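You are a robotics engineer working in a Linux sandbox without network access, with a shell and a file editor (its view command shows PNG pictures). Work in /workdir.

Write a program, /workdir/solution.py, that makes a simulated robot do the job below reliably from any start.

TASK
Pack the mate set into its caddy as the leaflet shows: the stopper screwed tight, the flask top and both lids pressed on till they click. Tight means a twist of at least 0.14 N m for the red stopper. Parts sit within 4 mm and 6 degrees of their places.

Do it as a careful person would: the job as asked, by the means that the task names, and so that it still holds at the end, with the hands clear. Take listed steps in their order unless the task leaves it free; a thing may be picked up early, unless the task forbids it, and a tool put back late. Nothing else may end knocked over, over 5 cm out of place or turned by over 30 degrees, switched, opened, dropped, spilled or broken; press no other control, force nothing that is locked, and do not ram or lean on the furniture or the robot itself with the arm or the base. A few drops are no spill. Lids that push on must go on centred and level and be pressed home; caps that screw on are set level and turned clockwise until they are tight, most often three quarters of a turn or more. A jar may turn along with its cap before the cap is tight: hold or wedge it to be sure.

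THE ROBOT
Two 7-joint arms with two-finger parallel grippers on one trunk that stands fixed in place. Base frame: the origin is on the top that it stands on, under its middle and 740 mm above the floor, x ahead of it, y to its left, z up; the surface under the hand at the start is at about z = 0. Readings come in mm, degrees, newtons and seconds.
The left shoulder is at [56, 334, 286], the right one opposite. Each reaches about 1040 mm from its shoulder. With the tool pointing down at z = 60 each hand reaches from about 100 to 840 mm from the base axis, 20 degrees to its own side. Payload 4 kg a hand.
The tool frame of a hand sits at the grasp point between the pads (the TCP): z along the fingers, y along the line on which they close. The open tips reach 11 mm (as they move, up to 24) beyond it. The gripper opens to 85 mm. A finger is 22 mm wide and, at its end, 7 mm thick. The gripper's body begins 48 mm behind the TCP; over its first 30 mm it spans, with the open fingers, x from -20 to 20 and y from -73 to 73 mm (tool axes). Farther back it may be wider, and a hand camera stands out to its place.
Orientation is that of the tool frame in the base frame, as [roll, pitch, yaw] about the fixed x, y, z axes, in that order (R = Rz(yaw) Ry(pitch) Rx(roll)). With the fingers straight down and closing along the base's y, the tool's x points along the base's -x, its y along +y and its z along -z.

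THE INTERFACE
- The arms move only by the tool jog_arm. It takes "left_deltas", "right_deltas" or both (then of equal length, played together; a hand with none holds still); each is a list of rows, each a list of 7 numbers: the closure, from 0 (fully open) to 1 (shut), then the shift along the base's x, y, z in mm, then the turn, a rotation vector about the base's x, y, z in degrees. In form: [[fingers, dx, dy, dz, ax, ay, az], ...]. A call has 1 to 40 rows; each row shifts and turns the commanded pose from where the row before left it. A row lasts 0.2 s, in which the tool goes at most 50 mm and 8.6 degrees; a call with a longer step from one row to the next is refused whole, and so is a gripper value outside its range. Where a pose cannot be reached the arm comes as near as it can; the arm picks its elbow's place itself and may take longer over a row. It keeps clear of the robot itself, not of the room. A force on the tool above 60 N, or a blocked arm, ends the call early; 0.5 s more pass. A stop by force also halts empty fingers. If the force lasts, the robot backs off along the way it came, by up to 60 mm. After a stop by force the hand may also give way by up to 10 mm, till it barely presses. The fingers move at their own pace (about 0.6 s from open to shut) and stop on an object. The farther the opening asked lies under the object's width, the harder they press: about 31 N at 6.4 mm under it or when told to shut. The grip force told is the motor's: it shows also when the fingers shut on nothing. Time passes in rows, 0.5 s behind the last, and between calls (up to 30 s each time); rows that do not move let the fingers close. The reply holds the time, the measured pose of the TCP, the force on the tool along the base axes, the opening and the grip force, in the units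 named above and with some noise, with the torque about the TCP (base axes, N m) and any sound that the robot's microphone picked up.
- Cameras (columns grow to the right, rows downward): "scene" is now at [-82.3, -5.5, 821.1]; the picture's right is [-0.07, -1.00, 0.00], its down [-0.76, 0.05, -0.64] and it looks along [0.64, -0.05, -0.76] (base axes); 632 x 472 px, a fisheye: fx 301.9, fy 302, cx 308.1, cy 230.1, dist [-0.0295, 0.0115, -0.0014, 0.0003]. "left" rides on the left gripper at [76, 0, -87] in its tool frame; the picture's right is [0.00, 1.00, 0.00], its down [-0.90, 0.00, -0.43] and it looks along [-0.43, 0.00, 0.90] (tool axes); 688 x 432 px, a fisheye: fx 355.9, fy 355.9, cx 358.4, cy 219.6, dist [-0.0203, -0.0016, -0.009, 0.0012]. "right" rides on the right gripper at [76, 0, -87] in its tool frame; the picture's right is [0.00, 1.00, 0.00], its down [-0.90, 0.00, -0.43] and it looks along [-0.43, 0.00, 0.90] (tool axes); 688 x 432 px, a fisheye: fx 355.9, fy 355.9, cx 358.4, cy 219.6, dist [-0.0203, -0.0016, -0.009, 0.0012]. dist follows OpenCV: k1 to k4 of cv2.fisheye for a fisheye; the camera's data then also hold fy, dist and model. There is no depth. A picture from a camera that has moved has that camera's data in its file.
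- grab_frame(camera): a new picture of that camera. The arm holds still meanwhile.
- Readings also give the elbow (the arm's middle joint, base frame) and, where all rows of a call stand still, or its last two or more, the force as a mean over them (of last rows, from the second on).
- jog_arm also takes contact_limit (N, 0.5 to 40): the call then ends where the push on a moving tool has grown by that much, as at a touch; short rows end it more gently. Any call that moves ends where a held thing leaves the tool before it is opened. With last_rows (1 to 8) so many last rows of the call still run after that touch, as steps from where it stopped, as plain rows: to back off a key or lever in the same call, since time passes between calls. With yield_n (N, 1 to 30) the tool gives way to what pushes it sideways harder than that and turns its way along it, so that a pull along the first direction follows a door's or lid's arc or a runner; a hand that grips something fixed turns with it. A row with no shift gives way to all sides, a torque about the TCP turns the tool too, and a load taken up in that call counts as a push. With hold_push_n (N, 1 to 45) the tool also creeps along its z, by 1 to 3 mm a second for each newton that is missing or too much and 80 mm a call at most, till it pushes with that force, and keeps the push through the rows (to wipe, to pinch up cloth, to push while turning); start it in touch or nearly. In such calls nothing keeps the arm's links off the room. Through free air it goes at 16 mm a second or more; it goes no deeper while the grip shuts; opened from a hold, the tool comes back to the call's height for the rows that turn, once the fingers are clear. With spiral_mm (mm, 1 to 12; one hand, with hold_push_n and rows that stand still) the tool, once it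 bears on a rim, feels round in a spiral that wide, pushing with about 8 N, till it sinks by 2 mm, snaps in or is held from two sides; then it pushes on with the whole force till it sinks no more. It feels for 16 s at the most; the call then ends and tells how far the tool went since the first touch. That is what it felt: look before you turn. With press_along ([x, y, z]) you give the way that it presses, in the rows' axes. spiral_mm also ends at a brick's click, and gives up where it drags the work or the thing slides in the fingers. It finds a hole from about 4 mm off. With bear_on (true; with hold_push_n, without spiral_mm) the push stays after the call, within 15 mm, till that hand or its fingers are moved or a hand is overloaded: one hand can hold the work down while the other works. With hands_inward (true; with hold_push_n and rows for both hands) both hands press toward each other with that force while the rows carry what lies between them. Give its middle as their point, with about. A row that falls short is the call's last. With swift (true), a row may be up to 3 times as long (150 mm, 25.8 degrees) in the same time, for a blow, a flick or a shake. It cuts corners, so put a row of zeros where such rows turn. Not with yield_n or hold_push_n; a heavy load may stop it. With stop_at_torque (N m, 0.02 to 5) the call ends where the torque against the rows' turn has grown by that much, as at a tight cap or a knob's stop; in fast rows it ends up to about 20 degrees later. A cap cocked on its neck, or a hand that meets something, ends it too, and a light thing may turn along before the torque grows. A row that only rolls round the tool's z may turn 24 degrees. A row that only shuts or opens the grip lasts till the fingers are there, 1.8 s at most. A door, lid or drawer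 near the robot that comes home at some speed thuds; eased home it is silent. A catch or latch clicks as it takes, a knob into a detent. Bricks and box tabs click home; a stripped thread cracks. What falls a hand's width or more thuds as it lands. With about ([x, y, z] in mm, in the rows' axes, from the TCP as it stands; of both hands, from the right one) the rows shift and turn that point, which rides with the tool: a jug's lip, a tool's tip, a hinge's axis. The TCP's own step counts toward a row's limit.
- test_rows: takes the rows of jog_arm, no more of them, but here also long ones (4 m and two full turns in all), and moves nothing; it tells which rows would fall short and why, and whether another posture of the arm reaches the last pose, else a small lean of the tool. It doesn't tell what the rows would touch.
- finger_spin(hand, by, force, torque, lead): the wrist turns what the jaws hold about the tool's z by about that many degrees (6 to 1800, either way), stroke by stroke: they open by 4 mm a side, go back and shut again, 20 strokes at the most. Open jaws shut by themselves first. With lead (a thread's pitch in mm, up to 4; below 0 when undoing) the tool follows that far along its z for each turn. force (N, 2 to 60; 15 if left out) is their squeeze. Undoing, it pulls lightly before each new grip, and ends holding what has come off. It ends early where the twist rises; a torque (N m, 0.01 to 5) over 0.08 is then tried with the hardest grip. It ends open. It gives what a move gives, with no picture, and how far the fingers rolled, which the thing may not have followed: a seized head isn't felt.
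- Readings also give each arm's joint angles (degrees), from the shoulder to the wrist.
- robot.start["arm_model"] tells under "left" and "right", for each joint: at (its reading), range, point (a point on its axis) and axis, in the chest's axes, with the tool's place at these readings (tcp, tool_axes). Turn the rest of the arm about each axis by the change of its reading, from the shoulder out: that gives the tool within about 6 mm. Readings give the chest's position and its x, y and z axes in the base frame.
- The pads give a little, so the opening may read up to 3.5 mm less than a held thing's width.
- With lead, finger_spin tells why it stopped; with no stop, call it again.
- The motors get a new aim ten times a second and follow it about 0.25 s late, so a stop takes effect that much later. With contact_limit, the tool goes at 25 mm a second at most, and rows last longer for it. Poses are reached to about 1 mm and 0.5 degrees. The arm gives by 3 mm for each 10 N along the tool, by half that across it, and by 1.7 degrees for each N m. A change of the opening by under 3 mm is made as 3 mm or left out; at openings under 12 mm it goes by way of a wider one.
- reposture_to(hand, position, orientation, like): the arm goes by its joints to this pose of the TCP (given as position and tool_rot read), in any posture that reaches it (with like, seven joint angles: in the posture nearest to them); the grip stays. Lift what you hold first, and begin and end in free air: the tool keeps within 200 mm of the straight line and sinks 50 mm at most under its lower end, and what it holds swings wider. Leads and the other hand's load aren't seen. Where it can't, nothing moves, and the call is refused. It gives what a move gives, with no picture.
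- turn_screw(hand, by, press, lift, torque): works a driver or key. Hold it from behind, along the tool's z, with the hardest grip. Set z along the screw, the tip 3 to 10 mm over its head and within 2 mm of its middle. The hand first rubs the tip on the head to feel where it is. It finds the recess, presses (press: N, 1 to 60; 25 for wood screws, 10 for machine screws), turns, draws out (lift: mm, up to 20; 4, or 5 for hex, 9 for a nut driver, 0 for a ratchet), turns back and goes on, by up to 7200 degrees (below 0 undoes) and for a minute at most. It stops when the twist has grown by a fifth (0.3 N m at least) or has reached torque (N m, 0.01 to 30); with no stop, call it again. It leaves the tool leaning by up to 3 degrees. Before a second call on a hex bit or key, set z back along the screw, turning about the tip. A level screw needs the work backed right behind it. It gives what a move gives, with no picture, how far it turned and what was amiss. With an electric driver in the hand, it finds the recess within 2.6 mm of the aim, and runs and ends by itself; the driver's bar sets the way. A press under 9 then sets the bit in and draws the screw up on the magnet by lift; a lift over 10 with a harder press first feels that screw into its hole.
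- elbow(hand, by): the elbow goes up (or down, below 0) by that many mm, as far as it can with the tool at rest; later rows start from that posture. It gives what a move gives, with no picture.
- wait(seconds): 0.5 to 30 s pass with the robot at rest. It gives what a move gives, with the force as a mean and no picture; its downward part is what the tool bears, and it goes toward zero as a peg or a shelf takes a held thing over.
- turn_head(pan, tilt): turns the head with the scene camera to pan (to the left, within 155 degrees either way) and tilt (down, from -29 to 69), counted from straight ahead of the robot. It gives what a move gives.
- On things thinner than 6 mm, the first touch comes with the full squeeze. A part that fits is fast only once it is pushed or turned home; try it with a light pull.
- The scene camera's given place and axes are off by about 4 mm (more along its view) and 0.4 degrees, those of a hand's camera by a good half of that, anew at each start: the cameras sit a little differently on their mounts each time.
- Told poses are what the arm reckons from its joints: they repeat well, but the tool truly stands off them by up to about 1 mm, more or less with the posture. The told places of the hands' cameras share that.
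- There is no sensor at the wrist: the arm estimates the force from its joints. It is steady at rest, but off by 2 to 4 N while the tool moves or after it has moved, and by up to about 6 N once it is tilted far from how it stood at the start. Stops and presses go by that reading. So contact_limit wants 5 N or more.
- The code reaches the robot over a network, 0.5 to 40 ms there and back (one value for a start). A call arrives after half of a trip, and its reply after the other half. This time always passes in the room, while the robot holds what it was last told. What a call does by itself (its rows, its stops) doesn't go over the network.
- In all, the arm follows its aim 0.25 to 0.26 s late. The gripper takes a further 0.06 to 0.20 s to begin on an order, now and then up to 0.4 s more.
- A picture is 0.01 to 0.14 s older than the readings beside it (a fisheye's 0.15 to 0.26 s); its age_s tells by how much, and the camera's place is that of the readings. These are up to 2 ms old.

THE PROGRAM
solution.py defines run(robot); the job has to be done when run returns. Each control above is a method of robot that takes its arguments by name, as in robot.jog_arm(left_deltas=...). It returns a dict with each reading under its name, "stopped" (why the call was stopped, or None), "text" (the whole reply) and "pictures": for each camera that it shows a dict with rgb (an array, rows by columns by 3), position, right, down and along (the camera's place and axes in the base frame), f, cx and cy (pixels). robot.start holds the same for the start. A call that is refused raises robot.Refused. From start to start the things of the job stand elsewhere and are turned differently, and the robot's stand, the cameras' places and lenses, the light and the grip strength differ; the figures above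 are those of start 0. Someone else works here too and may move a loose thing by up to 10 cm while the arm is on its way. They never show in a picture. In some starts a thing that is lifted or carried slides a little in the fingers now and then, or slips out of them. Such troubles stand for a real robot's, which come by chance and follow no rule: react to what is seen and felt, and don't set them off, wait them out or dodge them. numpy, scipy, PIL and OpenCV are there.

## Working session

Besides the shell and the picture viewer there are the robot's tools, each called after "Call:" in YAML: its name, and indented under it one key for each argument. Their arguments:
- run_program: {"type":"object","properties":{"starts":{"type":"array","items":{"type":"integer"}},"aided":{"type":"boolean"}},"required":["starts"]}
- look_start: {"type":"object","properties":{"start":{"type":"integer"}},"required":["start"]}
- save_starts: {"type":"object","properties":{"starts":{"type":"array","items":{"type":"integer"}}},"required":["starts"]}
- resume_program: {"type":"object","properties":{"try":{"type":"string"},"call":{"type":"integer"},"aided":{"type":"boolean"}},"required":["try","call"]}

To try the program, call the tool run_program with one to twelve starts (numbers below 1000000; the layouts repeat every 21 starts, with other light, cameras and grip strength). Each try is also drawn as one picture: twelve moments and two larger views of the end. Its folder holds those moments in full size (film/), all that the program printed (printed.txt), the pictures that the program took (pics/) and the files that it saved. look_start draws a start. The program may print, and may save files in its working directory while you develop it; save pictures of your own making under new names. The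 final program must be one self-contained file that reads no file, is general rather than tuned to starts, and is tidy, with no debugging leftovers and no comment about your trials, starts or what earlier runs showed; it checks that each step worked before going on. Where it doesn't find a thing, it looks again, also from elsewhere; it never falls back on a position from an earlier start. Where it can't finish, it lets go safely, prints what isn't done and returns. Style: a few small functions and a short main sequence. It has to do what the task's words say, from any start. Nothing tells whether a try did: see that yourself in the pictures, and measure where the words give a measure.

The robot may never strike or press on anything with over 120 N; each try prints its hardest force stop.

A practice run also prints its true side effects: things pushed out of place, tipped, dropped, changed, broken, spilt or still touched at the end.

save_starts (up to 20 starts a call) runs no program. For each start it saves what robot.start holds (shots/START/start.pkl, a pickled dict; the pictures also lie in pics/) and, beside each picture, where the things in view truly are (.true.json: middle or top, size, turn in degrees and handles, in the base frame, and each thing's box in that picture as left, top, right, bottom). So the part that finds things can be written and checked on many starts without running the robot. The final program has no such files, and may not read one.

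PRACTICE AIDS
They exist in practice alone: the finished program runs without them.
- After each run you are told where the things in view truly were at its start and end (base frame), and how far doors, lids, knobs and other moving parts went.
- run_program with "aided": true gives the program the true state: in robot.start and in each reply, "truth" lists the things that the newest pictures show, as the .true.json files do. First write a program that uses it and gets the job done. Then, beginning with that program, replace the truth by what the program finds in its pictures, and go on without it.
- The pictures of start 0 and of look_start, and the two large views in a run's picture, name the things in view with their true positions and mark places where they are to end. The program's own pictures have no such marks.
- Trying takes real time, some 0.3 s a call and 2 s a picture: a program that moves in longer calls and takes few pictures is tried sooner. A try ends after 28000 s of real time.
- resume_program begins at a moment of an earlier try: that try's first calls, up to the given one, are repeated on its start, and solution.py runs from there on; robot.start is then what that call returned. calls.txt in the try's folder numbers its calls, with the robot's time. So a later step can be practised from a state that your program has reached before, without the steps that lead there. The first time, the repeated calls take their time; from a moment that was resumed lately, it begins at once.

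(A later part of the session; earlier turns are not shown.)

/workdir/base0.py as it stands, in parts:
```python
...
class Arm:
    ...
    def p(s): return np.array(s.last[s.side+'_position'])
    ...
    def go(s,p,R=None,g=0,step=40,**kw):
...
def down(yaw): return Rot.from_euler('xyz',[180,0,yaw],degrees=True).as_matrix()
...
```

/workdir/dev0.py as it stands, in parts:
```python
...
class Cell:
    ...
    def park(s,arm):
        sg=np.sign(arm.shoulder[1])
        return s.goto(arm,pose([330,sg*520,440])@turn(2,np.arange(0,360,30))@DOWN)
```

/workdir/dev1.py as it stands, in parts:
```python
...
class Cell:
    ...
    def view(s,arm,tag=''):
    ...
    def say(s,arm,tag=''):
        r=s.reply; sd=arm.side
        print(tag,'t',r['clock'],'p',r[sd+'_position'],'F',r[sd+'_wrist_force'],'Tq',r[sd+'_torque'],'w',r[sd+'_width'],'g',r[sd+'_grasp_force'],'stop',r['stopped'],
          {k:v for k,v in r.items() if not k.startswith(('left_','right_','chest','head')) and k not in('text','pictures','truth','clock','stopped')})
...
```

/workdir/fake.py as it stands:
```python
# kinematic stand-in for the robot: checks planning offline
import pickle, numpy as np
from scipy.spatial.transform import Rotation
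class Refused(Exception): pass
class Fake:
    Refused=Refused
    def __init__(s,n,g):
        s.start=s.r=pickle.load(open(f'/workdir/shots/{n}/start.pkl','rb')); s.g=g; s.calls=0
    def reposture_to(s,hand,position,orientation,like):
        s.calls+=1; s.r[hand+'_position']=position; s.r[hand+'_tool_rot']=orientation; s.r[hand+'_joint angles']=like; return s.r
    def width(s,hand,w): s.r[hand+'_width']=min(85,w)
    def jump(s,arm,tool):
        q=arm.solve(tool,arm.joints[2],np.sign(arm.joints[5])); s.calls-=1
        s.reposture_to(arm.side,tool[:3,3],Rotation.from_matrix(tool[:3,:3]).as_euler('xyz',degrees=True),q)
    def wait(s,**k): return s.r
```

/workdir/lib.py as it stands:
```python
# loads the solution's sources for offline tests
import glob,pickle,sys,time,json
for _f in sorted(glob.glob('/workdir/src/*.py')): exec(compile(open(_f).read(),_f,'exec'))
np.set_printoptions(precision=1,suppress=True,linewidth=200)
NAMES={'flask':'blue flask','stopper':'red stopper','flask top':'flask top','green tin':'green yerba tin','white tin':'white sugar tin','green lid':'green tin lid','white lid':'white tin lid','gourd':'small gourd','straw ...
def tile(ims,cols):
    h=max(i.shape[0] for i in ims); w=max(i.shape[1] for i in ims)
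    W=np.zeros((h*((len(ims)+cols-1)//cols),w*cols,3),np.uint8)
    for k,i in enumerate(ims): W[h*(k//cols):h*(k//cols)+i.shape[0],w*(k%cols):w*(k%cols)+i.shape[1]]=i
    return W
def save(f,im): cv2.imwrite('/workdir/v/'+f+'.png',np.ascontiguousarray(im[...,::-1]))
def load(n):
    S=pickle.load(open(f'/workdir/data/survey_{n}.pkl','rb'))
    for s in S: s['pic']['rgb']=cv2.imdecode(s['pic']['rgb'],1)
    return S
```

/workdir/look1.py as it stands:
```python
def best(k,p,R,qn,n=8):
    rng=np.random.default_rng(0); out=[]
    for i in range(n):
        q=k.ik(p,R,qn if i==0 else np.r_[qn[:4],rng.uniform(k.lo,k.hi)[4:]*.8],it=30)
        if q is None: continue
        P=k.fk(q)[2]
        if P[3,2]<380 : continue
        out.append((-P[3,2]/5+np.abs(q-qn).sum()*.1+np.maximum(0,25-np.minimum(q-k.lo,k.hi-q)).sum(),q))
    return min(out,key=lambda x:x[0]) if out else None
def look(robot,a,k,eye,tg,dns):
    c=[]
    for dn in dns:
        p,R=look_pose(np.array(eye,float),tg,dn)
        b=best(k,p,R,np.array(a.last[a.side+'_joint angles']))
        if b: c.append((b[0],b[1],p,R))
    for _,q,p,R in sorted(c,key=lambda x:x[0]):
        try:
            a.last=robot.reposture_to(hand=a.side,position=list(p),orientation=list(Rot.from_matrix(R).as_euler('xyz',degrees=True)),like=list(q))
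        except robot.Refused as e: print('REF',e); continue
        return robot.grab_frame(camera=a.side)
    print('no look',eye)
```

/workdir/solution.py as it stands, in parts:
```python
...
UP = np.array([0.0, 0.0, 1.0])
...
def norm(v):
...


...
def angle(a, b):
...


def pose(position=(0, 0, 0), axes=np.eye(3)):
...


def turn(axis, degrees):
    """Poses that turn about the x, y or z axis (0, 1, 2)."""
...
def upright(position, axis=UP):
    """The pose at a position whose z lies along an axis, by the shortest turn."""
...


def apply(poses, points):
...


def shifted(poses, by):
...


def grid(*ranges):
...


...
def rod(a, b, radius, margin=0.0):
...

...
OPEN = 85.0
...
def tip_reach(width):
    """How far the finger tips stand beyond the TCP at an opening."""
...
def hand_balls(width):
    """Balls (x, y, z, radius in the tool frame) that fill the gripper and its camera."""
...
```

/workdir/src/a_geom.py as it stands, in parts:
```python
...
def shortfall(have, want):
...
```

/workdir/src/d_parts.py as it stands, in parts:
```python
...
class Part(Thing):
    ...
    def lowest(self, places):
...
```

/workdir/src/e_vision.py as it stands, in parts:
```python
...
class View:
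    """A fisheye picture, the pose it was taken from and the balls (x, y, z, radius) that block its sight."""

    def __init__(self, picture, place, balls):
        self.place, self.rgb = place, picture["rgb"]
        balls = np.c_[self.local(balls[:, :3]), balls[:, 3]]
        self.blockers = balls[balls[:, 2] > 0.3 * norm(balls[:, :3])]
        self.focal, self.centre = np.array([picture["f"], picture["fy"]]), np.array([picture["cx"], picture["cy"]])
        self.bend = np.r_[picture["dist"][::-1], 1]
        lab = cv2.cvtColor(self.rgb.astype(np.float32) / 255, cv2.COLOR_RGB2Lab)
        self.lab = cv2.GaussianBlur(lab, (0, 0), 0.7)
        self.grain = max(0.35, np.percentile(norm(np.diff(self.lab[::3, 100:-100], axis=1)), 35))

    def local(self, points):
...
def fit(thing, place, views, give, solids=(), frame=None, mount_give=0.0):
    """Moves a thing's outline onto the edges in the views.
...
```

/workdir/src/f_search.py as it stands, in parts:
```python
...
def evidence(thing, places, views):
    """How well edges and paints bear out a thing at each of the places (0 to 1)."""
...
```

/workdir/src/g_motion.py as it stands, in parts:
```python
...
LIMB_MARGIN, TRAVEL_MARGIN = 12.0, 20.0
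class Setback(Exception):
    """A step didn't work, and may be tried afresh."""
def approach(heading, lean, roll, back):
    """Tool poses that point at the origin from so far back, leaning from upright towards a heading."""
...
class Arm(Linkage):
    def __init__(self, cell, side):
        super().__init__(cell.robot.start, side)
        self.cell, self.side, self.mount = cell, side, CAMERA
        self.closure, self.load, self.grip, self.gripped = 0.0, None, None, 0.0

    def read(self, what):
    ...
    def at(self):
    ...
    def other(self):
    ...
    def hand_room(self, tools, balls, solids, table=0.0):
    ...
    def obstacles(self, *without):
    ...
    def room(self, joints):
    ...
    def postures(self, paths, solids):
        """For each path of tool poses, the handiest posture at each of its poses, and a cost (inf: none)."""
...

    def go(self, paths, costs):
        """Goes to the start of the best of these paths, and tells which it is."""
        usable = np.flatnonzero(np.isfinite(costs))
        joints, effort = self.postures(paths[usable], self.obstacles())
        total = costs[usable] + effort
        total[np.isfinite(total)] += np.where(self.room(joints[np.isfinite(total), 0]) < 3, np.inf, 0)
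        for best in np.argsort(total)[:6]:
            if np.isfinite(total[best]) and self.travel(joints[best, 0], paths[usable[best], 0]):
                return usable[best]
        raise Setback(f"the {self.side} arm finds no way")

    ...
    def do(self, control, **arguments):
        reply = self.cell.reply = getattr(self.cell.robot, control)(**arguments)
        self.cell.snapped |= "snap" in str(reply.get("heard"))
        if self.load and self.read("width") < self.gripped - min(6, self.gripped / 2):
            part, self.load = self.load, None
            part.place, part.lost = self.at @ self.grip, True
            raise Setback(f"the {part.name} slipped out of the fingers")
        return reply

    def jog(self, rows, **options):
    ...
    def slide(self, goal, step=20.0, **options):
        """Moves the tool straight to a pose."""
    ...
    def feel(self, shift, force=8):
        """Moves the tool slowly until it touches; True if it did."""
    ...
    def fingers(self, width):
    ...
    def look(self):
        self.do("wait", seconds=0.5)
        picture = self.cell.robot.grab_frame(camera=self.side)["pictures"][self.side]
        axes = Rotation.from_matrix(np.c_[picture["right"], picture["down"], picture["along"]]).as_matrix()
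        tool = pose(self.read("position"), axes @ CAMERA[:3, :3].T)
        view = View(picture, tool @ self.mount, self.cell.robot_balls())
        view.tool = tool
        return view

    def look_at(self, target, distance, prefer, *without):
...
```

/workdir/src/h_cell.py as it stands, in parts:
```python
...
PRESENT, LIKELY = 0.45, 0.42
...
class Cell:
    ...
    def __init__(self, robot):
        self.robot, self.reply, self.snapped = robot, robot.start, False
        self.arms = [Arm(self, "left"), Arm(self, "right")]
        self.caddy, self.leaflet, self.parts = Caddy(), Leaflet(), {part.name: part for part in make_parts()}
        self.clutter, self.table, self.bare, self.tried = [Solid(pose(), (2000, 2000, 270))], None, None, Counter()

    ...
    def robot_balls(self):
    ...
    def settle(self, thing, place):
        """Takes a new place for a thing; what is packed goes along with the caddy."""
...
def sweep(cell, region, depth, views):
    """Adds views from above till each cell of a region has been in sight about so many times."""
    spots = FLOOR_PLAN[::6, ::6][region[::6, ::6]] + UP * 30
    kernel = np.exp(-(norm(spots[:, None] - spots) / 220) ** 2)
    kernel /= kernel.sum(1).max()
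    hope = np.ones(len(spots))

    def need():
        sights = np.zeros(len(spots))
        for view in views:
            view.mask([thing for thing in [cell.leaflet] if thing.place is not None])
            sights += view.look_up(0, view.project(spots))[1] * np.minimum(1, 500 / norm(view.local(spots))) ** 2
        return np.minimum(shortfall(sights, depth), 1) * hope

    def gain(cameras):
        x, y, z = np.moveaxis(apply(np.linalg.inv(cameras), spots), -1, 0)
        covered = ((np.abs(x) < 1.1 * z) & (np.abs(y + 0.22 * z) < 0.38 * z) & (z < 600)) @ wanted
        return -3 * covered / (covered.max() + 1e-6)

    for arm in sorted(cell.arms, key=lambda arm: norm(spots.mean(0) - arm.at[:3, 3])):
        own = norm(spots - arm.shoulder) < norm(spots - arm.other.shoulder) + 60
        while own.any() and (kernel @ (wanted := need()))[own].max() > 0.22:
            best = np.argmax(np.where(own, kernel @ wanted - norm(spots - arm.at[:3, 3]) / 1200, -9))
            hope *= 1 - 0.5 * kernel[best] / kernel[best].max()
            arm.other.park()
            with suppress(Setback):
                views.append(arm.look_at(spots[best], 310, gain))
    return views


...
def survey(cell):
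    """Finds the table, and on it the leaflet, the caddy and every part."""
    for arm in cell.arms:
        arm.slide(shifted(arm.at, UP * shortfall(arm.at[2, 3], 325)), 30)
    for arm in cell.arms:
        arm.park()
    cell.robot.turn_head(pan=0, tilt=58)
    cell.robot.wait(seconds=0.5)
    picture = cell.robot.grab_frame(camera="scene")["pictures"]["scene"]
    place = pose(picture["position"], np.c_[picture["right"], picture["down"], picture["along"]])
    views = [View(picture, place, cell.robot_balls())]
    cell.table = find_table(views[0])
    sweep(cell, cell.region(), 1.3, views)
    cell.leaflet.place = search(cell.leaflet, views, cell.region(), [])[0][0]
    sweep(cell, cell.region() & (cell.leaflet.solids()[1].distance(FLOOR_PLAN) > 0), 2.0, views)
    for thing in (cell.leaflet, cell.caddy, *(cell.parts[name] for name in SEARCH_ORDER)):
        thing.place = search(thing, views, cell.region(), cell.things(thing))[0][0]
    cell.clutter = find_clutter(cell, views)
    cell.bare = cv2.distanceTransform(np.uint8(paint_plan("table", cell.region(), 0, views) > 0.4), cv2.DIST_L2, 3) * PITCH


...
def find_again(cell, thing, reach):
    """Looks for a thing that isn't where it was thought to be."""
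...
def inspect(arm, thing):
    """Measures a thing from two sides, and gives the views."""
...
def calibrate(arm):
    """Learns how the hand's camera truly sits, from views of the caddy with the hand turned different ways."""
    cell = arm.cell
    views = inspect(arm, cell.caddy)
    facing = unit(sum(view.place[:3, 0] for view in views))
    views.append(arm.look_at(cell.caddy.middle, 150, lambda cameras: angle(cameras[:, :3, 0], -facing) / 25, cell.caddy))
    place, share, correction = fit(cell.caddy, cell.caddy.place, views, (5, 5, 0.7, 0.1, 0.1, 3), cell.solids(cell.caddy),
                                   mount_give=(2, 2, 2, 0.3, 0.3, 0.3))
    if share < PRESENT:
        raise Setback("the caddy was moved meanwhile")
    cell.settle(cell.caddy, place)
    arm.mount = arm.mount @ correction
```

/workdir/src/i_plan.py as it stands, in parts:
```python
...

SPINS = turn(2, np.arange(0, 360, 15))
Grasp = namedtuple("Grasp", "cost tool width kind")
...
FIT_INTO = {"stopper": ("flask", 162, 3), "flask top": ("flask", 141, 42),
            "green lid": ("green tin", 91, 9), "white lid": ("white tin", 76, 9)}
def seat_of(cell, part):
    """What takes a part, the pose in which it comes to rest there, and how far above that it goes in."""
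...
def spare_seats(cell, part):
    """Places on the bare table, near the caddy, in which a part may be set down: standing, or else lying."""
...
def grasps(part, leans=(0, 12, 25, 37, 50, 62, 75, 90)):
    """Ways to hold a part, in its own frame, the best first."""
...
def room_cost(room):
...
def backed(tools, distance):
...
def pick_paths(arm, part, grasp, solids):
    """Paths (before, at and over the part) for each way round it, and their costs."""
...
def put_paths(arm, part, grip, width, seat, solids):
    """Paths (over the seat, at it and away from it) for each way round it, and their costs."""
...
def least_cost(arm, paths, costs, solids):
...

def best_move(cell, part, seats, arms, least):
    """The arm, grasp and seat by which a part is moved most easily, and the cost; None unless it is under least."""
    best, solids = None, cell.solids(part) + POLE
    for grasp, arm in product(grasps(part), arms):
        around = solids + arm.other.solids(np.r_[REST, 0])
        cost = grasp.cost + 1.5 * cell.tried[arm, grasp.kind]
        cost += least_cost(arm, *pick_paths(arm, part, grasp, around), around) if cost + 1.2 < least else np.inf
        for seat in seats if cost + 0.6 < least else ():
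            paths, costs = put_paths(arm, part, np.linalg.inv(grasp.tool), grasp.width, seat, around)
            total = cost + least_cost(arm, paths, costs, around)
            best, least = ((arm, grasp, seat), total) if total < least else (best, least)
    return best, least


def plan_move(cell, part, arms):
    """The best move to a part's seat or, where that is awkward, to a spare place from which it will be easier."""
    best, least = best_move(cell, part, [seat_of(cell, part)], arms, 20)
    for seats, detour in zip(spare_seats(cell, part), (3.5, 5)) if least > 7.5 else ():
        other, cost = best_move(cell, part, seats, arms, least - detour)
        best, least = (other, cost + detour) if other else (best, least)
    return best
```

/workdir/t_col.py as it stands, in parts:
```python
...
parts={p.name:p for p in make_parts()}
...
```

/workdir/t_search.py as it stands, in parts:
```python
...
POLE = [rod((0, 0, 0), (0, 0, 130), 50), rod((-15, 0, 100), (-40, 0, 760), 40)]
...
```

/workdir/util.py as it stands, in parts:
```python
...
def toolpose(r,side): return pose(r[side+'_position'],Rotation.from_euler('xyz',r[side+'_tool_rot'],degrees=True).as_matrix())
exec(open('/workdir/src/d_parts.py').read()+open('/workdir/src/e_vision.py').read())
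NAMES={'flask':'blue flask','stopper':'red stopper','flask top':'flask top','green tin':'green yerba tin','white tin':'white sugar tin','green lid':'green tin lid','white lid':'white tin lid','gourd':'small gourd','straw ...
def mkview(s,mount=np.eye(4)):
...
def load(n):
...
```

View /workdir/start0/pics/000_scene.png

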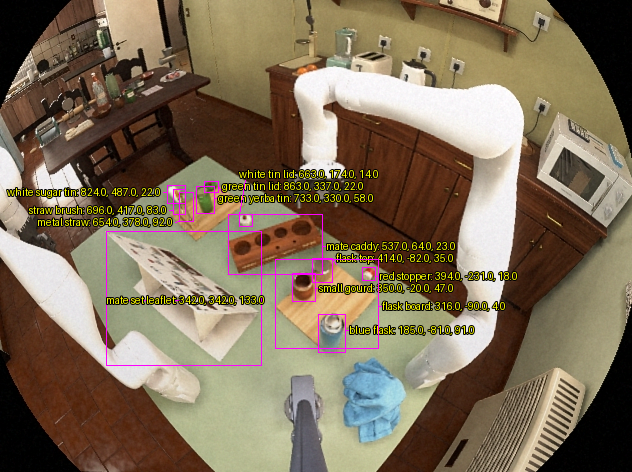

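```bash
cd /workdir && ls runs/016_start4 runs/018_start0 && head -c 1500 runs/016_start4/calls.txt && cat dev2.py && cat t_mkworld.py && python3 -c "
import json;d=json.load(open('shots/0/pics/000_scene.true.json'));print(json.dumps(d)[:1500])"
```

```text
runs/016_start4:
calls.txt
e16.pkl
e16b.pkl
film.png
printed.txt
solution.py

runs/018_start0:
calls.txt
film.png
printed.txt
solution.py
survey.pkl
1 1.6 s jog_arm
2 3.1 s jog_arm
3 5.6 s reposture_to
4 7.9 s reposture_to
5 10.1 s reposture_to
6 12.2 s reposture_to
7 13.2 s wait
8 13.3 s grab_frame
9 16.4 s reposture_to
10 19.2 s reposture_to
11 20.2 s wait
12 20.3 s grab_frame
13 22.1 s jog_arm
14 23.0 s reposture_to
15 25.4 s reposture_to
16 26.6 s reposture_to
17 28.7 s jog_arm
18 30.2 s jog_arm
19 32.1 s jog_arm
20 33.2 s wait
21 33.2 s grab_frame
22 34.6 s reposture_to
23 36.5 s reposture_to
24 38.8 s reposture_to
25 40.0 s reposture_to
26 41.0 s wait
27 41.1 s grab_frame
28 43.2 s jog_arm
29 44.2 s wait
30 44.2 s grab_frame
31 45.6 s jog_arm
32 48.5 s jog_arm
33 49.5 s wait
34 51.1 s jog_arm
35 52.8 s jog_arm
36 54.3 s reposture_to
37 55.3 s wait
38 55.3 s grab_frame
39 58.1 s reposture_to
40 59.2 s wait
41 59.2 s grab_frame
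42 62.0 s reposture_to
43 63.0 s wait
44 63.0 s grab_frame
45 65.5 s reposture_to
46 66.6 s wait
47 66.6 s grab_frame
48 68.1 s jog_arm
49 70.5 s reposture_to
50 72.6 s jog_arm
51 74.2 s jog_arm
52 76.1 s jog_arm
53 77.1 s wait
54 77.2 s grab_frame
55 79.6 s reposture_to
56 80.6 s wait
57 80.7 s grab_frame
58 82.9 s jog_arm
59 83.9 s wait
60 83.9 s grab_frame
61 85.3 s jog_arm
62 86.6 s jog_arm
63 87.7 s wait
64 88.7 s wait
65 88.7 s grab_frame
66 90.1 s jog_arm
67 91.2 s jog_arm
68 93.2 s reposture_to
69 95.3 s reposture_to
70 97.3 s reposture_to
71 99.8 s jog_arm
72 101.3 s jog_arm
73 102.4 s wait
74 102.4 s grab_frame
75 173.4 s finger_spin
76 173.4 s grab_frame
77 195.3 s finger_spin
78 195
import pickle, time
np.set_printoptions(precision=1,suppress=True,linewidth=200)
class Cell:
    def __init__(s,robot):
        s.robot=robot; s.reply=robot.start; s.arms=[Arm(s,'left'),Arm(s,'right')]
        s.T={t['name']:t for t in robot.start.get('truth',[])}; s.shots=[]
    def solids(s): return [Solid(pose((400,0,135)),(900,1100,135))]
    def tall_solids(s): return []
    def shoot(s,cam,tag):
        r=s.robot.grab_frame(camera=cam); p=dict(r['pictures'][cam]); p['rgb']=cv2.imencode('.png',p['rgb'])[1]
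        s.T.update({t['name']:t for t in r['truth']})
        s.shots.append(dict(tag=tag,cam=cam,pic=p,truth=dict(s.T),reply={k:v for k,v in s.reply.items() if k not in('pictures','truth')}))
    def goto(s,arm,tools,extra=0):
        q,c=arm.postures(tools[:,None]); c=c+extra
        ok=np.isfinite(c); c[ok]+=np.where(arm.room(q[ok,0])<8,np.inf,0)
        for i in np.argsort(c)[:4]:
            if np.isfinite(c[i]) and arm.travel(q[i,0],tools[i]): print(arm.side,s.reply['clock'],arm.joints,c[i],i); return True
        print('NO GOTO'); return False
def survey(c,arm,spots):
    sg=np.sign(arm.shoulder[1])
    for x,y,h in spots:
        dh,=grid([0,-20,20,-40,40])
        cams=pose((x,sg*y,430))@turn(2,sg*h+dh-90)@turn(0,180)
        if c.goto(arm,cams@np.linalg.inv(CAMERA),np.abs(dh)/20):
            arm.do('wait',seconds=.5); c.shoot(arm.side,'survey')
def run(robot):
    t0=time.time()
    c=Cell(robot); L,R=c.arms
    for a in c.arms:
        if a.at[2,3]<320: a.slide(shifted(a.at,UP*(325-a.at[2,3])),30)
    survey(c,L,[(340,540,30)])
    survey(c,R,[(130,170,180),(430,170,0),(730,170,0),(660,520,20),(340,540,30)])
    c.reply=robot.turn_head(pan=0,tilt=58); c.reply=robot.wait(seconds=.5); c.shoot('scene','scene')
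    survey(c,L,[(660,520,20),(730,170,0),(430,170,0),(130,170,180)])
    pickle.dump(c.shots,open('survey.pkl','wb')); print('real',time.time()-t0)
# runs the search on the saved surveys; stores the worlds for offline planning tests
from lib import *
from fake import Fake
def views_of(n):
    S=load(n); c=Cell(Fake(n,None)); V=[]
    for s in S:
        p=s['pic']; c.reply=s['reply']
        V.append(View(p,pose(p['position'],np.c_[p['right'],p['down'],p['along']]),c.robot_balls()))
    c.reply=c.robot.start
    return c,V,S[-1]['truth']
if __name__=='__main__':
  for n in map(int,sys.argv[1:]):
    c,V,T=views_of(n); c.table=find_table(V[6])
    for th in (c.leaflet,c.caddy,*(c.parts[k] for k in SEARCH_ORDER)):
        th.place=search(th,V,c.region(),c.things(th))[0][0]; t=T[NAMES[th.name]]
        if norm(th.middle-t['centre'])>15: print(n,th.name,'off'); th.place=pose(np.array(t['centre'])-UP*th.height/2)
        if t['tilt']<4 and isinstance(th,Part): th.place=pose(np.array(t['centre'])-UP*th.height/2)
    c.clutter=find_clutter(c,V)
    bare=cv2.distanceTransform(np.uint8(paint_plan('table', c.region(), 0, V) > 0.4), cv2.DIST_L2, 3) * PITCH
    pickle.dump(dict(bare=bare,table=c.table.place,clutter=[(s.place,s.half) for s in c.clutter],places={t.name:t.place for t in c.things()}),open(f'data/world_{n}.pkl','wb'))
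{"time_s": 0.0, "things": [{"name": "mate caddy", "centre": [537.0, 64.0, 23.0], "size": [296.0, 110.0, 46.0], "yaw": -70.0, "tilt": 0, "foot_top_z": [0.0, 46.0], "box": [228, 214, 322, 274]}, {"name": "blue flask", "centre": [185.0, -81.0, 91.0], "size": [58.0, 58.0, 165.0], "yaw": -81.0, "tilt": 0, "foot_top_z": [8.0, 173.0], "box": [318, 314, 345, 352]}, {"name": "green yerba tin", "centre": [733.0, 330.0, 58.0], "size": [52.0, 52.0, 100.0], "yaw": 45.0, "tilt": 0, "foot_top_z": [8.0, 108.0], "box": [196, 186, 214, 213]}, {"name": "white sugar tin", "centre": [824.0, 487.0, 22.0], "size": [44.0, 44.0, 85.0], "yaw": -47.0, "tilt": 90, "foot_top_z": [-3.0, 47.0], "box": [167, 185, 185, 203]}, {"name": "small gourd", "centre": [350.0, -20.0, 47.0], "size": [67.0, 67.0, 78.0], "yaw": -38.0, "tilt": 0, "foot_top_z": [8.0, 86.0], "box": [292, 273, 315, 301]}, {"name": "metal straw", "centre": [654.0, 378.0, 92.0], "size": [12.0, 12.0, 168.0], "yaw": 45.0, "tilt": 0, "foot_top_z": [8.0, 176.0], "box": [179, 192, 193, 221]}, {"name": "straw brush", "centre": [696.0, 417.0, 83.0], "size": [12.0, 12.0, 150.0], "yaw": 45.0, "tilt": 3, "foot_top_z": [8.0, 158.0], "box": [173, 189, 185, 214]}, {"name": "red stopper", "centre": [394.0, -231.0, 18.0], "size": [36.0, 36.0, 29.0], "yaw": 47.0, "tilt": 93, "foot_top_z": [-7.0, 43.0], "box": [362, 267, 375, 280]}, {"name": "flask top", "centre": [414.0, -82.0, 35.0], "size": [58.0, 58.0, 53.0], "yaw": -56.0, "tilt": 0, "foot_top_z": [8.0, 61
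```

```bash
cd /workdir && df -h . | tail -1; grep -h -i -E "left the|leaves|slip|thud" runs/*/printed.txt | cut -c1-400 | head; cat runs/016_start4/printed.txt | cut -c1-260 | tail -32; cat runs/015_start4/printed.txt | cut -c1-200 | tail -22
```

```text
/dev/vda        252G  1.9G   80G   3% /
lifted p [356.5, 359.3, 221.8] F [-0.3, -0.4, -2.2] w 11.5 g 34.8 stop  None
inhand [  1.1    0.42 154.47] [-0.02 -0.   -1.  ] 0.8016089638881861
hover 300.0 1.8032973504745748 36.94554995396905
inhand [  1.26   0.24 154.06] [-0.02  0.   -1.  ] 0.8479095011042445
host [436.54 -15.23  -0.22] 0.92840989123188
inhand [  1.12   0.24 154.01] [-0.01  0.   -1.  ] 0.833491466882107
host [436.58 -15.11  -0.25] 0.9113098022860409
err [-0.27 -0.27  3.14] [ 37.5  40.2  -0.1  67.4  -0.6  73.4 -37.6]
lower p [507.0, -18.8, 165.5] F [1.1, -0.4, -0.7] w 11.5 g 34.9 stop stopped in row 13 (left hand): the force on the tool changed by as muc None
    TRUE brush ([505.0, -19.0, 87.0], 1, [12.0, 162.0])
foot [505.54 -18.62  12.3 ]
open p [507.1, -18.0, 166.2] F [0.2, -0.8, -0.1] w 27.8 g 0.1 stop  None
    TRUE brush ([505.0, -18.0, 87.0], 1, [12.0, 162.0])
measured gourd [ 339.33 -223.1    48.22] [-0.01  0.01  1.  ] 0.7236649408381957 [339.0, -223.0, 47.0]
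pick gourd 165.0 1.3397810545492561 38.87831935756706
at grasp p [338.9, -222.1, 94.4] F [-0.2, 0.4, 0.4] w 70.7 g 0.1 stop  None
err [-0.16  0.68  0.33]
closed p [339.1, -222.1, 94.6] F [-0.1, 1.6, -0.9] w 52.9 g 34.8 stop  None
[-0.29  0.67 85.39] [ 0. -0. -1.]
lifted p [338.8, -222.5, 154.9] F [-1.4, 0.7, -0.8] w 52.9 g 34.8 stop  None
inhand [-2.54 -0.52 84.92] [ 0.03  0.01 -1.  ] 0.7395507648651847
hover 15.0 0.6595748523736884 21.312328656867464
inhand [-2.22 -0.79 85.04] [ 0.03  0.01 -1.  ] 0.7346337787163408
host [435.26 -14.74   0.01] 0.896547712377991
inhand [-2.15 -0.85 85.55] [ 0.02  0.01 -1.  ] 0.7435017956517956
host [435.45 -15.03   0.28] 0.9025587289499936
err [-0.09  0.53  3.16] [39.4 45.7  0.4 69.8  0.7 63.2 -9.4]
lower p [521.5, 42.0, 99.0] F [-2.3, -0.7, 1.2] w 52.5 g 33.3 stop stopped in row 12 (right hand): the force on the tool changed by as mu None
    TRUE gourd ([522.0, 41.0, 51.0], 1, [12.0, 91.0])
foot [520.38  42.03  14.12]
open p [520.5, 42.1, 99.7] F [-0.7, 2.0, 0.1] w 68.8 g 0.1 stop  None
    TRUE gourd ([521.0, 41.0, 51.0], 0, [12.0, 90.0])
lower t 332.8 p [398.6, -24.0, 96.7] F [-0.6, -0.4, 0.7] Tq [0.23, -0.02, 0.05] w 51.4 g 34.7 stop stopped in row 12 (left hand): the force on the tool changed by as much as was asked; the commanded p
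    TRUE green tin ([398.0, -24.0, 62.0], 0, [12.0, 112.0])
foot [398.86 -24.36  13.29]
open t 335.8 p [398.7, -24.2, 97.5] F [-0.4, -0.6, 0.0] Tq [0.11, -0.08, 0.07] w 67.7 g 0.0 stop None {"left joints allow a turn about the tool's z of": [80.0, -360.0]}
measured white tin [401.76 355.98  51.65] [ 0. -0.  1.] 0.7155034669620072 [402.0, 356.0, 51.0]
pick white tin 330.0 1.3055998849068688 11.217786228033589
at grasp t 363.5 p [401.5, 355.5, 82.1] F [0.4, 0.2, -1.2] Tq [0.03, 0.07, 0.02] w 62.5 g 0.0 stop None {"left joints allow a turn about the tool's z of": [360.0, -100.0]}
err [-0.3  -0.37  0.49]
closed t 365.0 p [401.7, 355.8, 82.4] F [-0.1, -1.5, -1.1] Tq [0.15, 0.04, 0.03] w 43.7 g 34.7 stop None {"left joints allow a turn about the tool's z of": [360.0, -100.0]}
[ 0.55  0.29 73.25] [-0.01 -0.   -1.  ]
lifted t 367.2 p [401.9, 355.4, 142.5] F [-0.2, -1.0, -2.4] Tq [0.18, 0.02, 0.04] w 43.7 g 34.5 stop None {"left joints allow a turn about the tool's z of": [360.0, -110.0]}
inhand [ 0.12  0.1  74.08] [-0.  0. -1.] 0.7198349539763497
hover 240.0 1.6128843613763308 19.18127192053094
inhand [-0.15 -0.18 74.65] [-0.02  0.01 -1.  ] 0.70718627876802
host [436.39 -15.07   0.07] 0.9374702273950957
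inhand [-0.85 -0.49 76.49] [-0.02  0.   -1.  ] 0.6446641683966834
host [436.35 -15.06   0.04] 0.9286124722193125
err [ 0.1  -0.15  3.21] [ 37.3  36.6  -0.4  90.3  -1.1  52.5 -96.6]
lower t 380.4 p [455.1, 14.7, 86.8] F [-1.7, -0.8, -0.2] Tq [0.11, -0.07, 0.02] w 43.7 g 34.4 stop stopped in row 13 (left hand): the force on the tool changed by as much as was asked; the commanded p
    TRUE white tin ([455.0, 14.0, 55.0], 1, [12.0, 98.0])
foot [453.75  12.6   10.45]
open t 383.3 p [455.8, 15.4, 87.5] F [0.8, 0.2, -1.2] Tq [-0.05, 0.02, -0.09] w 59.6 g 0.1 stop None {"left joints allow a turn about the tool's z of": [320.0, -120.0]}
```

```bash
cd /workdir && mkdir -p old && cp -r src old/src_a && mv exp.sh util.py dev0.py dev1.py dev2.py t_search.py base0.py look1.py kin.py t_kin.py t_geo.py t_pock.py t_col.py t_leaf*.py t_prof.py t_table.py t_maps.py old/ 2>/dev/null
python3 - <<'E'
import re
def sub(f,a,b):
    s=open(f).read(); assert s.count(a)==1,(f,a,s.count(a)); open(f,'w').write(s.replace(a,b))
g='src/g_motion.py'
sub(g,'''self.read("width") < self.gripped - min(6, self.gripped / 2):''','''self.read("width") < self.gripped / 2:''')
sub(g,'''        view = View(picture, tool @ self.mount, self.cell.robot_balls())
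        view.tool = tool
        return view
''','''        return View(picture, tool @ self.mount, self.cell.robot_balls(), tool)
''')
sub(g,"self.closure, self.load, self.grip, self.gripped = 0.0, None, None, 0.0","self.closure, self.load, self.grip, self.gripped, self.misses = 0.0, None, None, 0.0, 0")
e='src/e_vision.py'
sub(e,'''    """A fisheye picture, the pose it was taken from and the balls (x, y, z, radius) that block its sight."""

    def __init__(self, picture, place, balls):
        self.place, self.rgb = place, picture["rgb"]
''','''    """A fisheye picture, the poses of its camera and its hand, and the balls (x, y, z, radius) that block its sight."""

    def __init__(self, picture, place, balls, tool=None):
        self.place, self.tool, self.rgb = place, tool, picture["rgb"]
''')
sub('src/i_plan.py',"cost = grasp.cost + 1.5 * cell.tried[arm, grasp.kind]","cost = grasp.cost + 1.2 * cell.tried[arm, grasp.kind] + 0.8 * cell.tried[arm, part]")
E
cat > src/j_steps.py <<'E'


# ---------------------------------------------------------------- the steps

TRIES = 8
ORDER = ("flask", "stopper", "flask top", "white tin", "green tin", "green lid", "white lid", "gourd", "straw", "brush")


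def measure_grip(arm, view, grasped):
    """Finds the load between the fingers, as it was grasped unless it has clearly slid; gives the share met."""
    part = arm.load
    starts = [grasped, arm.grip] + [pose(slid * view.tool[2, :3]) @ arm.grip for slid in (-7, -15)]
    starts += [turn(1, tilt) @ arm.grip for tilt in (-8, 8)]
    gives = [(1.5, 0.4, 1, 0.4, 2, 0)] + [(3, 0.5, 5, 0.5, 6, 0)] * (len(starts) - 1)
    fits = [fit(part, view.tool @ start, [view], give, arm.cell.solids(), view.tool) for start, give in zip(starts, gives)]
    best = np.argmax([share + 0.05 * (number == 0) for number, (_, share, _) in enumerate(fits)])
    arm.grip = np.linalg.inv(view.tool) @ fits[best][0]
    return fits[best][1]


def reach_for(arm, part, grasp, views, keep_off=()):
    """Shuts the fingers on a part, after a last look at it."""
    cell = arm.cell
    arm.fingers(min(OPEN, grasp.width + 18))
    paths, costs = pick_paths(arm, part, grasp, arm.obstacles(part) + list(keep_off))
    tool = np.linalg.inv(part.place) @ paths[arm.go(paths, costs, keep_off), 1]
    place, share, _ = fit(part, part.place, views + [arm.look()], (3, 3, 3, 5, 5, 5), cell.solids(part))
    if share < PRESENT:
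        raise Setback(f"the {part.name} was moved")
    cell.settle(part, place)
    arm.slide(backed(place @ tool, 50))
    arm.slide(place @ tool, 8, contact_limit=12)
    if norm((arm.at - place @ tool)[:3, 3]) > 5:
        raise Setback(f"the hand met something on its way to the {part.name}")
    arm.fingers(0)
    if abs(arm.read("width") - grasp.width) > 4:
        raise Setback(f"the fingers didn't close on the {part.name}")


def pick(arm, part, grasp, views):
    arm.cell.tried.update([(arm, grasp.kind), (arm, part)])
    reach_for(arm, part, grasp, views)
    grip = np.linalg.inv(arm.at) @ part.place
    touch = np.linalg.inv(grasp.tool)[:3, 3] @ grip[:3, 2]
    squared = upright(grip[:3, 3] - touch * grip[:3, 2], grip[:3, 2] * (1, 0, 1)) @ pose(UP * touch)
    squared[1, 3] = 0
    arm.load, arm.grip, arm.gripped, arm.misses, part.packed = part, squared, arm.read("width"), 0, False
    arm.slide(shifted(arm.at, UP * 50), 12)
    measure_grip(arm, arm.look(), arm.grip)


def measure_seat(arm, views):
    """Measures the caddy from over the load's seat and, if it shows, the part that takes the load."""
    cell, caddy, host = arm.cell, arm.cell.caddy, seat_of(arm.cell, arm.load).host
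    load = arm.load.solids(views[-1].tool @ arm.grip)
    place, share, _ = fit(caddy, caddy.place, views, (3, 3, 1.5, 0.1, 0.1, 1.5), cell.solids(caddy) + load)
    if share < PRESENT:
        caddy.lost = True
        raise Setback("the caddy was moved")
    cell.settle(caddy, place)
    if host is not caddy:
        place, share, _ = fit(host, host.place, views, (1, 1, 0.7, 0.7, 0.7, 0), cell.solids(host) + load)
        host.place = place if share > PRESENT else host.place


def over(arm, seat, gap):
    """The tool's pose, turned as little as may be, with which the load hangs so far over a seat."""
    tools = shifted(seat.place, UP * (seat.entry + gap)) @ turn(2, np.arange(0, 360, 0.5)) @ np.linalg.inv(arm.grip)
    return tools[np.argmax((tools[:, :3, :3] * arm.at[:3, :3]).sum((1, 2)))]


def line_up(arm):
    """Brings the load just over its seat, looking at both on the way down."""
    cell, part, views, grasped = arm.cell, arm.load, [], arm.grip
    for gap in (35, 8):
        arm.slide(over(arm, seat_of(cell, part), gap), 15)
        views.append(arm.look())
        if measure_grip(arm, views[-1], grasped) < PRESENT:
            raise Setback(f"the {part.name} has shifted in the fingers")
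        measure_seat(arm, views)
    arm.slide(over(arm, seat_of(cell, part), 3), 15)


def lower(arm, seat):
    """Lets the load down into its seat, feeling round for the way in if it lands on the rim; True if it is in."""
    def short():
        return (arm.at @ arm.grip)[2, 3] - seat.place[2, 3]

    allowed = min(seat.entry - 1, 5 + 5 * (seat.host is arm.cell.caddy))
    arm.feel(-UP * (short() + 8))
    if short() > allowed:
        arm.jog([np.zeros(6)] * 3, hold_push_n=10, spiral_mm=5, press_along=[0, 0, -1])
        arm.feel(-UP * (short() + 4))
    return short() <= allowed


def let_go(arm):
    part, arm.load = arm.load, None
    if part:
        part.place = arm.at @ arm.grip
    arm.fingers(min(OPEN, arm.read("width") + 12))
    arm.slide(backed(arm.at, 75), 15)


def carry(arm, seat):
    arm.other.park()
    arm.go(*put_paths(arm, arm.load, arm.grip, arm.gripped, seat, arm.obstacles()))


def set_down(arm, seat):
    """Sets the load down on the bare table."""
    carry(arm, seat)
    measure_grip(arm, arm.look(), arm.grip)
    arm.slide(over(arm, seat, 20), 15)
    arm.feel(-UP * 35, 6)
    let_go(arm)


def insert(arm):
    """Puts the load into its own seat, and sees that it sits there."""
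    cell, part = arm.cell, arm.load
    arm.misses += 1
    carry(arm, seat_of(cell, part))
    line_up(arm)
    if not lower(arm, seat_of(cell, part)):
        raise Setback(f"the {part.name} doesn't go in")
    let_go(arm)
    part.place, share, _ = fit(part, seat_of(cell, part).place, [arm.look()], (1.5, 1.5, 2, 3, 3, 0), cell.solids(part))
    if share < PRESENT or not is_seated(cell, part):
        raise Setback(f"the {part.name} doesn't seem to sit right")
    part.packed = True


def is_seated(cell, part):
    offset = np.linalg.inv(seat_of(cell, part).place) @ part.place
    sunk = 12 if part.name == "stopper" else 4
    return norm(offset[:2, 3]) < 5 and -sunk < offset[2, 3] < 4 and angle(offset[:3, 2], UP) < 6


def move(cell, part):
    """Takes a part a step nearer to its seat, with the arm that suits best."""
    choice, seen = plan_move(cell, part), {}
    arm = choice[0] if choice else min(cell.arms, key=lambda arm: norm(arm.shoulder - part.middle))
    while arm not in seen:
        seen[arm] = inspect(arm, part)
        part.packed = is_seated(cell, part)
        if part.packed:
            return
        choice = plan_move(cell, part, [arm] if len(seen) > 1 else cell.arms, arm)
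        if not choice:
            raise Setback(f"no grasp brings the {part.name} to its place")
        arm, grasp, seat = choice
    pick(arm, part, grasp, seen[arm])
    insert(arm) if seat.host else set_down(arm, seat)


def top_paths(arm, part, width, depth, leans, solids):
    """Paths down on to a part's top, for finger tips that go so deep, and their costs."""
    heading, lean, roll = grid(range(0, 360, 30), leans, range(0, 360, 30))
    wanted = (lean > 0) | (heading == 0)
    tools = pose(apply(part.place, [UP * part.height])[0]) @ approach(heading, lean, roll, tip_reach(width) - depth)[wanted]
    paths = np.stack([shifted(tools, UP * 60), tools], 1)
    return paths, room_cost(arm.hand_room(paths, hand_balls(width), solids).min(1)) + lean[wanted] / 10


def press(cell, part):
    """Presses a cap home with the shut fingers, till it clicks."""
    def paths_for(arm):
        return top_paths(arm, part, 0, 0, (0, 10, 20), cell.solids(part, seat_of(cell, part).host) + POLE)

    arm = min(cell.arms, key=lambda arm: least_cost(arm, *paths_for(arm), cell.solids() + POLE) - 2 * (arm is cell.last))
    arm.other.park()
    arm.fingers(0)
    paths, costs = paths_for(arm)
    arm.slide(shifted(paths[arm.go(paths, costs), 1], UP * 8))
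    free = arm.read("wrist_force")[2]
    arm.feel(-UP * 16)
    for _ in range(9):
        push = arm.read("wrist_force")[2] - free
        if cell.snapped or push > 48:
            break
        arm.jog([(0, 0, -min(4, (53 - push) * 0.3), 0, 0, 0)] + [np.zeros(6)] * 3)
    arm.slide(shifted(arm.at, UP * 75))
    if not cell.snapped:
        part.packed = False
        raise Setback(f"the {part.name} didn't click")


def plan_screwing(cell):
    """Which arm turns the stopper, the room that it takes, and the grasp by which the other holds the flask."""
    flask, stopper = cell.parts["flask"], cell.parts["stopper"]
    best, least = None, np.inf
    for turner in cell.arms:
        solids = cell.solids(flask, stopper) + POLE
        paths, costs = top_paths(turner, stopper, 44, 13, (0,), solids)
        joints, effort = turner.postures(paths, solids)
        way = np.argmin(costs + effort + np.abs(joints[:, 1, 6]) / 200)
        if not np.isfinite(effort[way]):
            continue
        busy = turner.solids(joints[way, 1]) + [rod(*apply(paths[way, 1], [(0, 0, -45), (0, 0, -180)]), 100)]
        for grasp in grasps(flask, (55, 65, 75, 90)):
            holding = pick_paths(turner.other, flask, grasp, solids + busy)
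            cost = effort[way] + least_cost(turner.other, *holding, solids + busy) + cell.tried[turner.other, grasp.kind]
            best, least = ((turner, busy, grasp), cost) if cost < least else (best, least)
    return best


def screw(cell):
    """Holds the flask with one hand and screws the stopper tight with the other."""
    flask, stopper = cell.parts["flask"], cell.parts["stopper"]
    choice = plan_screwing(cell)
    if not choice:
        raise Setback("the flask can't be held while the stopper is turned")
    turner, busy, grasp = choice
    cell.tried[turner.other, grasp.kind] += 1
    reach_for(turner.other, flask, grasp, inspect(turner.other, flask), busy)
    turner.fingers(60)
    paths, costs = top_paths(turner, stopper, 35, 13, (0,), turner.obstacles(stopper))
    tool = paths[turner.go(paths, costs), 1]
    before = stopper.middle
    stopper.place, share, _ = fit(stopper, stopper.place, [turner.look()], (3, 3, 0.7, 1, 1, 0), cell.solids(stopper))
    if share < PRESENT:
        stopper.packed = False
        raise Setback("the stopper isn't on the flask")
    turner.slide(shifted(tool, stopper.middle - before), 10, contact_limit=12)
    turner.fingers(0)
    tight = False
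    for _ in range(4):
        reply = turner.do("finger_spin", hand=turner.side, by=1300, force=25, torque=0.3, lead=4)
        if tight := "torque asked" in str(reply["stopped"]):
            break
    turner.closure = 1 - float(turner.read("width")) / OPEN
    let_go(turner)
    turner.park()
    let_go(turner.other)
    stopper.place = flask.place @ pose(UP * 152)
    if not tight:
        raise Setback("the stopper didn't get tight")


def set_aside(arm):
    """Sets the load down in the handiest spare place."""
    part, solids = arm.load, arm.obstacles()
    seats = [(seat, detour) for group, detour in zip(spare_seats(arm.cell, part), DETOURS) for seat in group]
    costs = [detour + least_cost(arm, *put_paths(arm, part, arm.grip, arm.gripped, seat, solids), solids) for seat, detour in seats]
    set_down(arm, seats[np.argmin(costs)][0])


def recover(cell):
    """Draws the hands back after a setback, and looks for what is lost."""
    for arm in cell.arms:
        if arm.load:
            arm.slide(shifted(arm.at, UP * min(50, shortfall(arm.load.lowest(arm.at @ arm.grip), 230))), 12)
        elif arm.room(arm.joints) < TRAVEL_MARGIN:
            let_go(arm)
    for thing in (cell.caddy, *cell.parts.values()):
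        if thing.lost:
            find_again(cell, thing, 300)


def pack(cell, part):
    """Brings a part to its seat and makes it fast there."""
    for arm in cell.arms:
        if arm.load:
            insert(arm) if arm.misses < 3 else set_aside(arm)
    for _ in range(4):
        if not part.packed:
            move(cell, part)
    if not part.packed:
        raise Setback(f"the {part.name} gets no nearer to its place")
    if part.name == "stopper":
        screw(cell)
    elif part.name in FIT_INTO:
        press(cell, part)
    cell.snapped = False


def persist(cell, step, *arguments):
    """Does a step, afresh after each setback; False if it never works."""
    for _ in range(TRIES):
        try:
            step(*arguments)
            return True
        except (Setback, cell.robot.Refused) as setback:
            print("Setback:", setback)
            with suppress(Setback, cell.robot.Refused):
                recover(cell)
    return False


def run(robot):
    cell, order = Cell(robot), list(ORDER)
    ready = persist(cell, survey, cell) and all(persist(cell, calibrate, arm) for arm in cell.arms)
    while ready and order and persist(cell, pack, cell, cell.parts[order[0]]):
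        order.pop(0)
    for arm in cell.arms:
        with suppress(Setback):
            arm.park()
    print("Not done: " + ", ".join(order) if order else "The mate set is packed.")
E
python3 - <<'E'
def sub(f,a,b):
    s=open(f).read(); assert s.count(a)==1,(f,a,s.count(a)); open(f,'w').write(s.replace(a,b))
g='src/g_motion.py'
sub(g,'''    def go(self, paths, costs):''','''    def go(self, paths, costs, keep_off=()):''')
sub(g,'''self.postures(paths[usable], self.obstacles())''','''self.postures(paths[usable], self.obstacles() + list(keep_off))''')
sub(g,'''        picture = self.cell.robot.grab_frame(camera=self.side)["pictures"][self.side]
''','''        picture, self.cell.last = self.cell.robot.grab_frame(camera=self.side)["pictures"][self.side], self
''')
h='src/h_cell.py'
sub(h,"self.robot, self.reply, self.snapped = robot, robot.start, False","self.robot, self.reply, self.snapped, self.last = robot, robot.start, False, None")
sub(h,'''    for arm in sorted(cell.arms, key=lambda arm: norm(spots.mean(0) - arm.at[:3, 3])):
        own = norm(spots - arm.shoulder) < norm(spots - arm.other.shoulder) + 60
''','''    for arm in sorted((arm for arm in cell.arms if not arm.load), key=lambda arm: norm(spots.mean(0) - arm.at[:3, 3])):
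        own = norm(spots - arm.shoulder) < (np.inf if arm.other.load else norm(spots - arm.other.shoulder) + 60)
''')
sub(h,'''    for arm in cell.arms:
        arm.fingers(OPEN)
    places''','''    for arm in cell.arms:
        if not arm.load:
            arm.fingers(OPEN)
    places''')
i='src/i_plan.py'
sub(i,'''def best_move(cell, part, seats, arms, least):''','''def best_move(cell, part, seats, arms, ready, least):''')
sub(i,'''+ 0.8 * cell.tried[arm, part]''','''+ 0.8 * cell.tried[arm, part] + (ready is arm.other)''')
sub(i,'''def plan_move(cell, part, arms):''','''def plan_move(cell, part, arms, ready=None):''')
sub(i,'''[seat_of(cell, part)], arms, 20)''','''[seat_of(cell, part)], arms, ready, 20)''')
sub(i,'''zip(spare_seats(cell, part), (3.5, 5)) if least > 7.5 else ():''','''zip(spare_seats(cell, part), DETOURS) if least > 7.5 else ():''')
sub(i,'''seats, arms, least - detour)''','''seats, arms, ready, least - detour)''')
sub(i,'''SPINS = turn(2, np.arange(0, 360, 15))''','''SPINS, DETOURS = turn(2, np.arange(0, 360, 15)), (3.5, 5)''')
j='src/j_steps.py'
sub(j,"choice, seen = plan_move(cell, part), {}","choice, seen = plan_move(cell, part, cell.arms), {}")
E
cat > devwrap.py <<'E'


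# ======== development wrapper (not part of the program)
import pickle, sys, time, traceback
np.set_printoptions(precision=1, suppress=True, linewidth=220)
_N={'flask':'blue flask','stopper':'red stopper','flask top':'flask top','green tin':'green yerba tin','white tin':'white sugar tin','green lid':'green tin lid','white lid':'white tin lid','gourd':'small gourd','straw':'metal straw','brush':'straw brush','caddy':'mate caddy','leaflet':'mate set leaflet'}
_S=dict(truth={},clock=0,calls=[],f=None,n=0,pics=0,cell=None,cpu=0.0)
def _log(*a):
    if _S['f']: print(f"{_S['n']:4d} {_S['clock']:6.1f}",*a,file=_S['f'],flush=True)
def _stack():
    f=sys._getframe(2); o=[]
    while f:
        if f.f_code.co_name not in('do','jog','call','persist','run','_run','wrapped','<module>','<genexpr>','<listcomp>','<lambda>'): o.append(f.f_code.co_name)
        if f.f_code.co_name=='_run': break
        f=f.f_back
    return '>'.join(o[::-1][-4:])
class _Spy:
    def __init__(s,robot): s.robot,s.start,s.Refused=robot,robot.start,robot.Refused
    def __getattr__(s,name):
        def call(**kw):
            _S['n']+=1
            try: r=getattr(s.robot,name)(**kw)
            except s.Refused as e:
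                _S['calls'].append((name,kw,str(e))); _log(name,_stack(),'REFUSED',str(e)[:300]); raise
            keep={k:v for k,v in r.items() if k!='pictures'}
            keep['pictures']={k:dict(p,rgb=_S['pics']+i) for i,(k,p) in enumerate((r.get('pictures') or {}).items())}; _S['pics']+=len(keep['pictures'])
            _S['calls'].append((name,kw,keep)); _S['clock']=r.get('clock',_S['clock'])
            if r.get('pictures'): _S['truth'].update({t['name']:t for t in r.get('truth') or []})
            side=kw.get('hand') or ('left' if 'left_deltas' in kw else 'right' if 'right_deltas' in kw else None)
            t=f"{side[0]} p{np.array(r[side+'_position'])} F{np.array(r[side+'_wrist_force'])} w{r[side+'_width']}" if side else kw.get('camera','')
            if name=='reposture_to': t+=f" q{np.round(r[side+'_joint angles']).astype(int)}"
            _log(name[:6],_stack(),t,*(['STOP',str(r['stopped'])[:260]] if r.get('stopped') else []),*(['HEARD',r['heard']] if r.get('heard') else []))
            if name=='finger_spin' or 'spiral_mm' in kw: _log('TEXT',r['text'][:200],'...',r['text'][-500:].replace('\n',' '))
            return r
        return call
def _vs(thing,place):
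    t=_S['truth'].get(_N[thing.name]); m=apply(place,[UP*thing.height/2])[0]; s=f"{m} T{angle(place[:3,2],UP):.0f}"
    return s+(f" err{m-t['centre']} t{t['tilt']}" if t else '')
def _wrap(name,tell):
    inner=globals()[name]
    def wrapped(*a,**k):
        t0=time.process_time(); r=inner(*a,**k); s=tell(r,*a,**k)
        if s: _log(f'  {name}',s,f'({time.process_time()-t0:.1f}s)')
        return r
    globals()[name]=wrapped
def _caller(): return sys._getframe(3).f_code.co_name
_wrap('fit',lambda r,th,p,v,*a,**k: None if _caller() in('<listcomp>','<genexpr>') else f"{th.name} v{len(v)} share {r[1]:.2f} {_vs(th,r[0])}"+(f" mount {r[2][:3,3]} {Rotation.from_matrix(r[2][:3,:3]).as_rotvec(degrees=True).round(2).tolist()}" if k.get('mount_give') else ''))
_wrap('search',lambda r,th,v,*a: f"{th.name} v{len(v)} {np.round(r[1],2).tolist()} {_vs(th,r[0][0])}")
_wrap('identify',lambda r,c,th,v: f"{th.name} {r} {_vs(th,th.place)} share {min(fit.__closure__[0].cell_contents(th,th.place,v,(1,1,1,1,1,1),c.solids(th))[1:2]):.2f} like {evidence(th,th.place[None],v)[0]:.2f}")
_wrap('measure_grip',lambda r,arm,v,g: f"{arm.load.name} share {r:.2f} grip {arm.grip[:3,3]} was {g[:3,3]} tilted {angle(arm.grip[:3,2],g[:3,2]):.1f} {_vs(arm.load,v.tool@arm.grip)}")
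_wrap('plan_move',lambda r,c,p,*a: f"{p.name} "+(f"{r[0].side} {r[1].kind[1:]} h{r[1].tool[2,3]:.0f} cost {r[1].cost:.1f} {'SPARE '+str(r[2].place[:3,3]) if r[2].host is None else ''}" if r else 'NONE'))
_wrap('plan_screwing',lambda r,c: f"turner {r[0].side} {r[2].kind[1:]} h{r[2].tool[2,3]:.0f}" if r else 'NONE')
def _setback(self,*a): Exception.__init__(self,*a); _log('SETBACK',*a)
Setback.__init__=_setback
_run0=run
def _run(robot):
    _S['f']=open(_S.get('logname','log.txt'),'w'); t0=time.time()
    start={k:v for k,v in robot.start.items() if k!='pictures'}
    try: _run0(_Spy(robot))
    except Exception: _log(traceback.format_exc()); print(traceback.format_exc()[-700:])
    finally:
        if 'logname' not in _S: pickle.dump((start,_S['calls']),open('calls.pkl','wb'))
        print(f"clock {_S['clock']:.0f} real {time.time()-t0:.0f} cpu {time.process_time():.0f} calls {_S['n']} pics {_S['pics']}")
run=_run
E
cat > build.sh <<'E'
#!/bin/bash
# build.sh [final]: solution.py from src (with the logging wrapper unless final)
cd /workdir; cat src/*.py > solution.py; [ "$1" = final ] || cat devwrap.py >> solution.py; python3 -m py_compile solution.py && wc -l solution.py
E
chmod +x build.sh; ./build.sh; python3 -m pyflakes solution.py 2>&1 | head; python3 --version
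python3 - <<'E'
import solution as s
print([type(c.cell_contents) for c in s.fit.__closure__])
E
```

```text
1481 solution.py
python3.13: No module named pyflakes
Python 3.13.15
[<class 'function'>, <class 'str'>, <class 'function'>]
```

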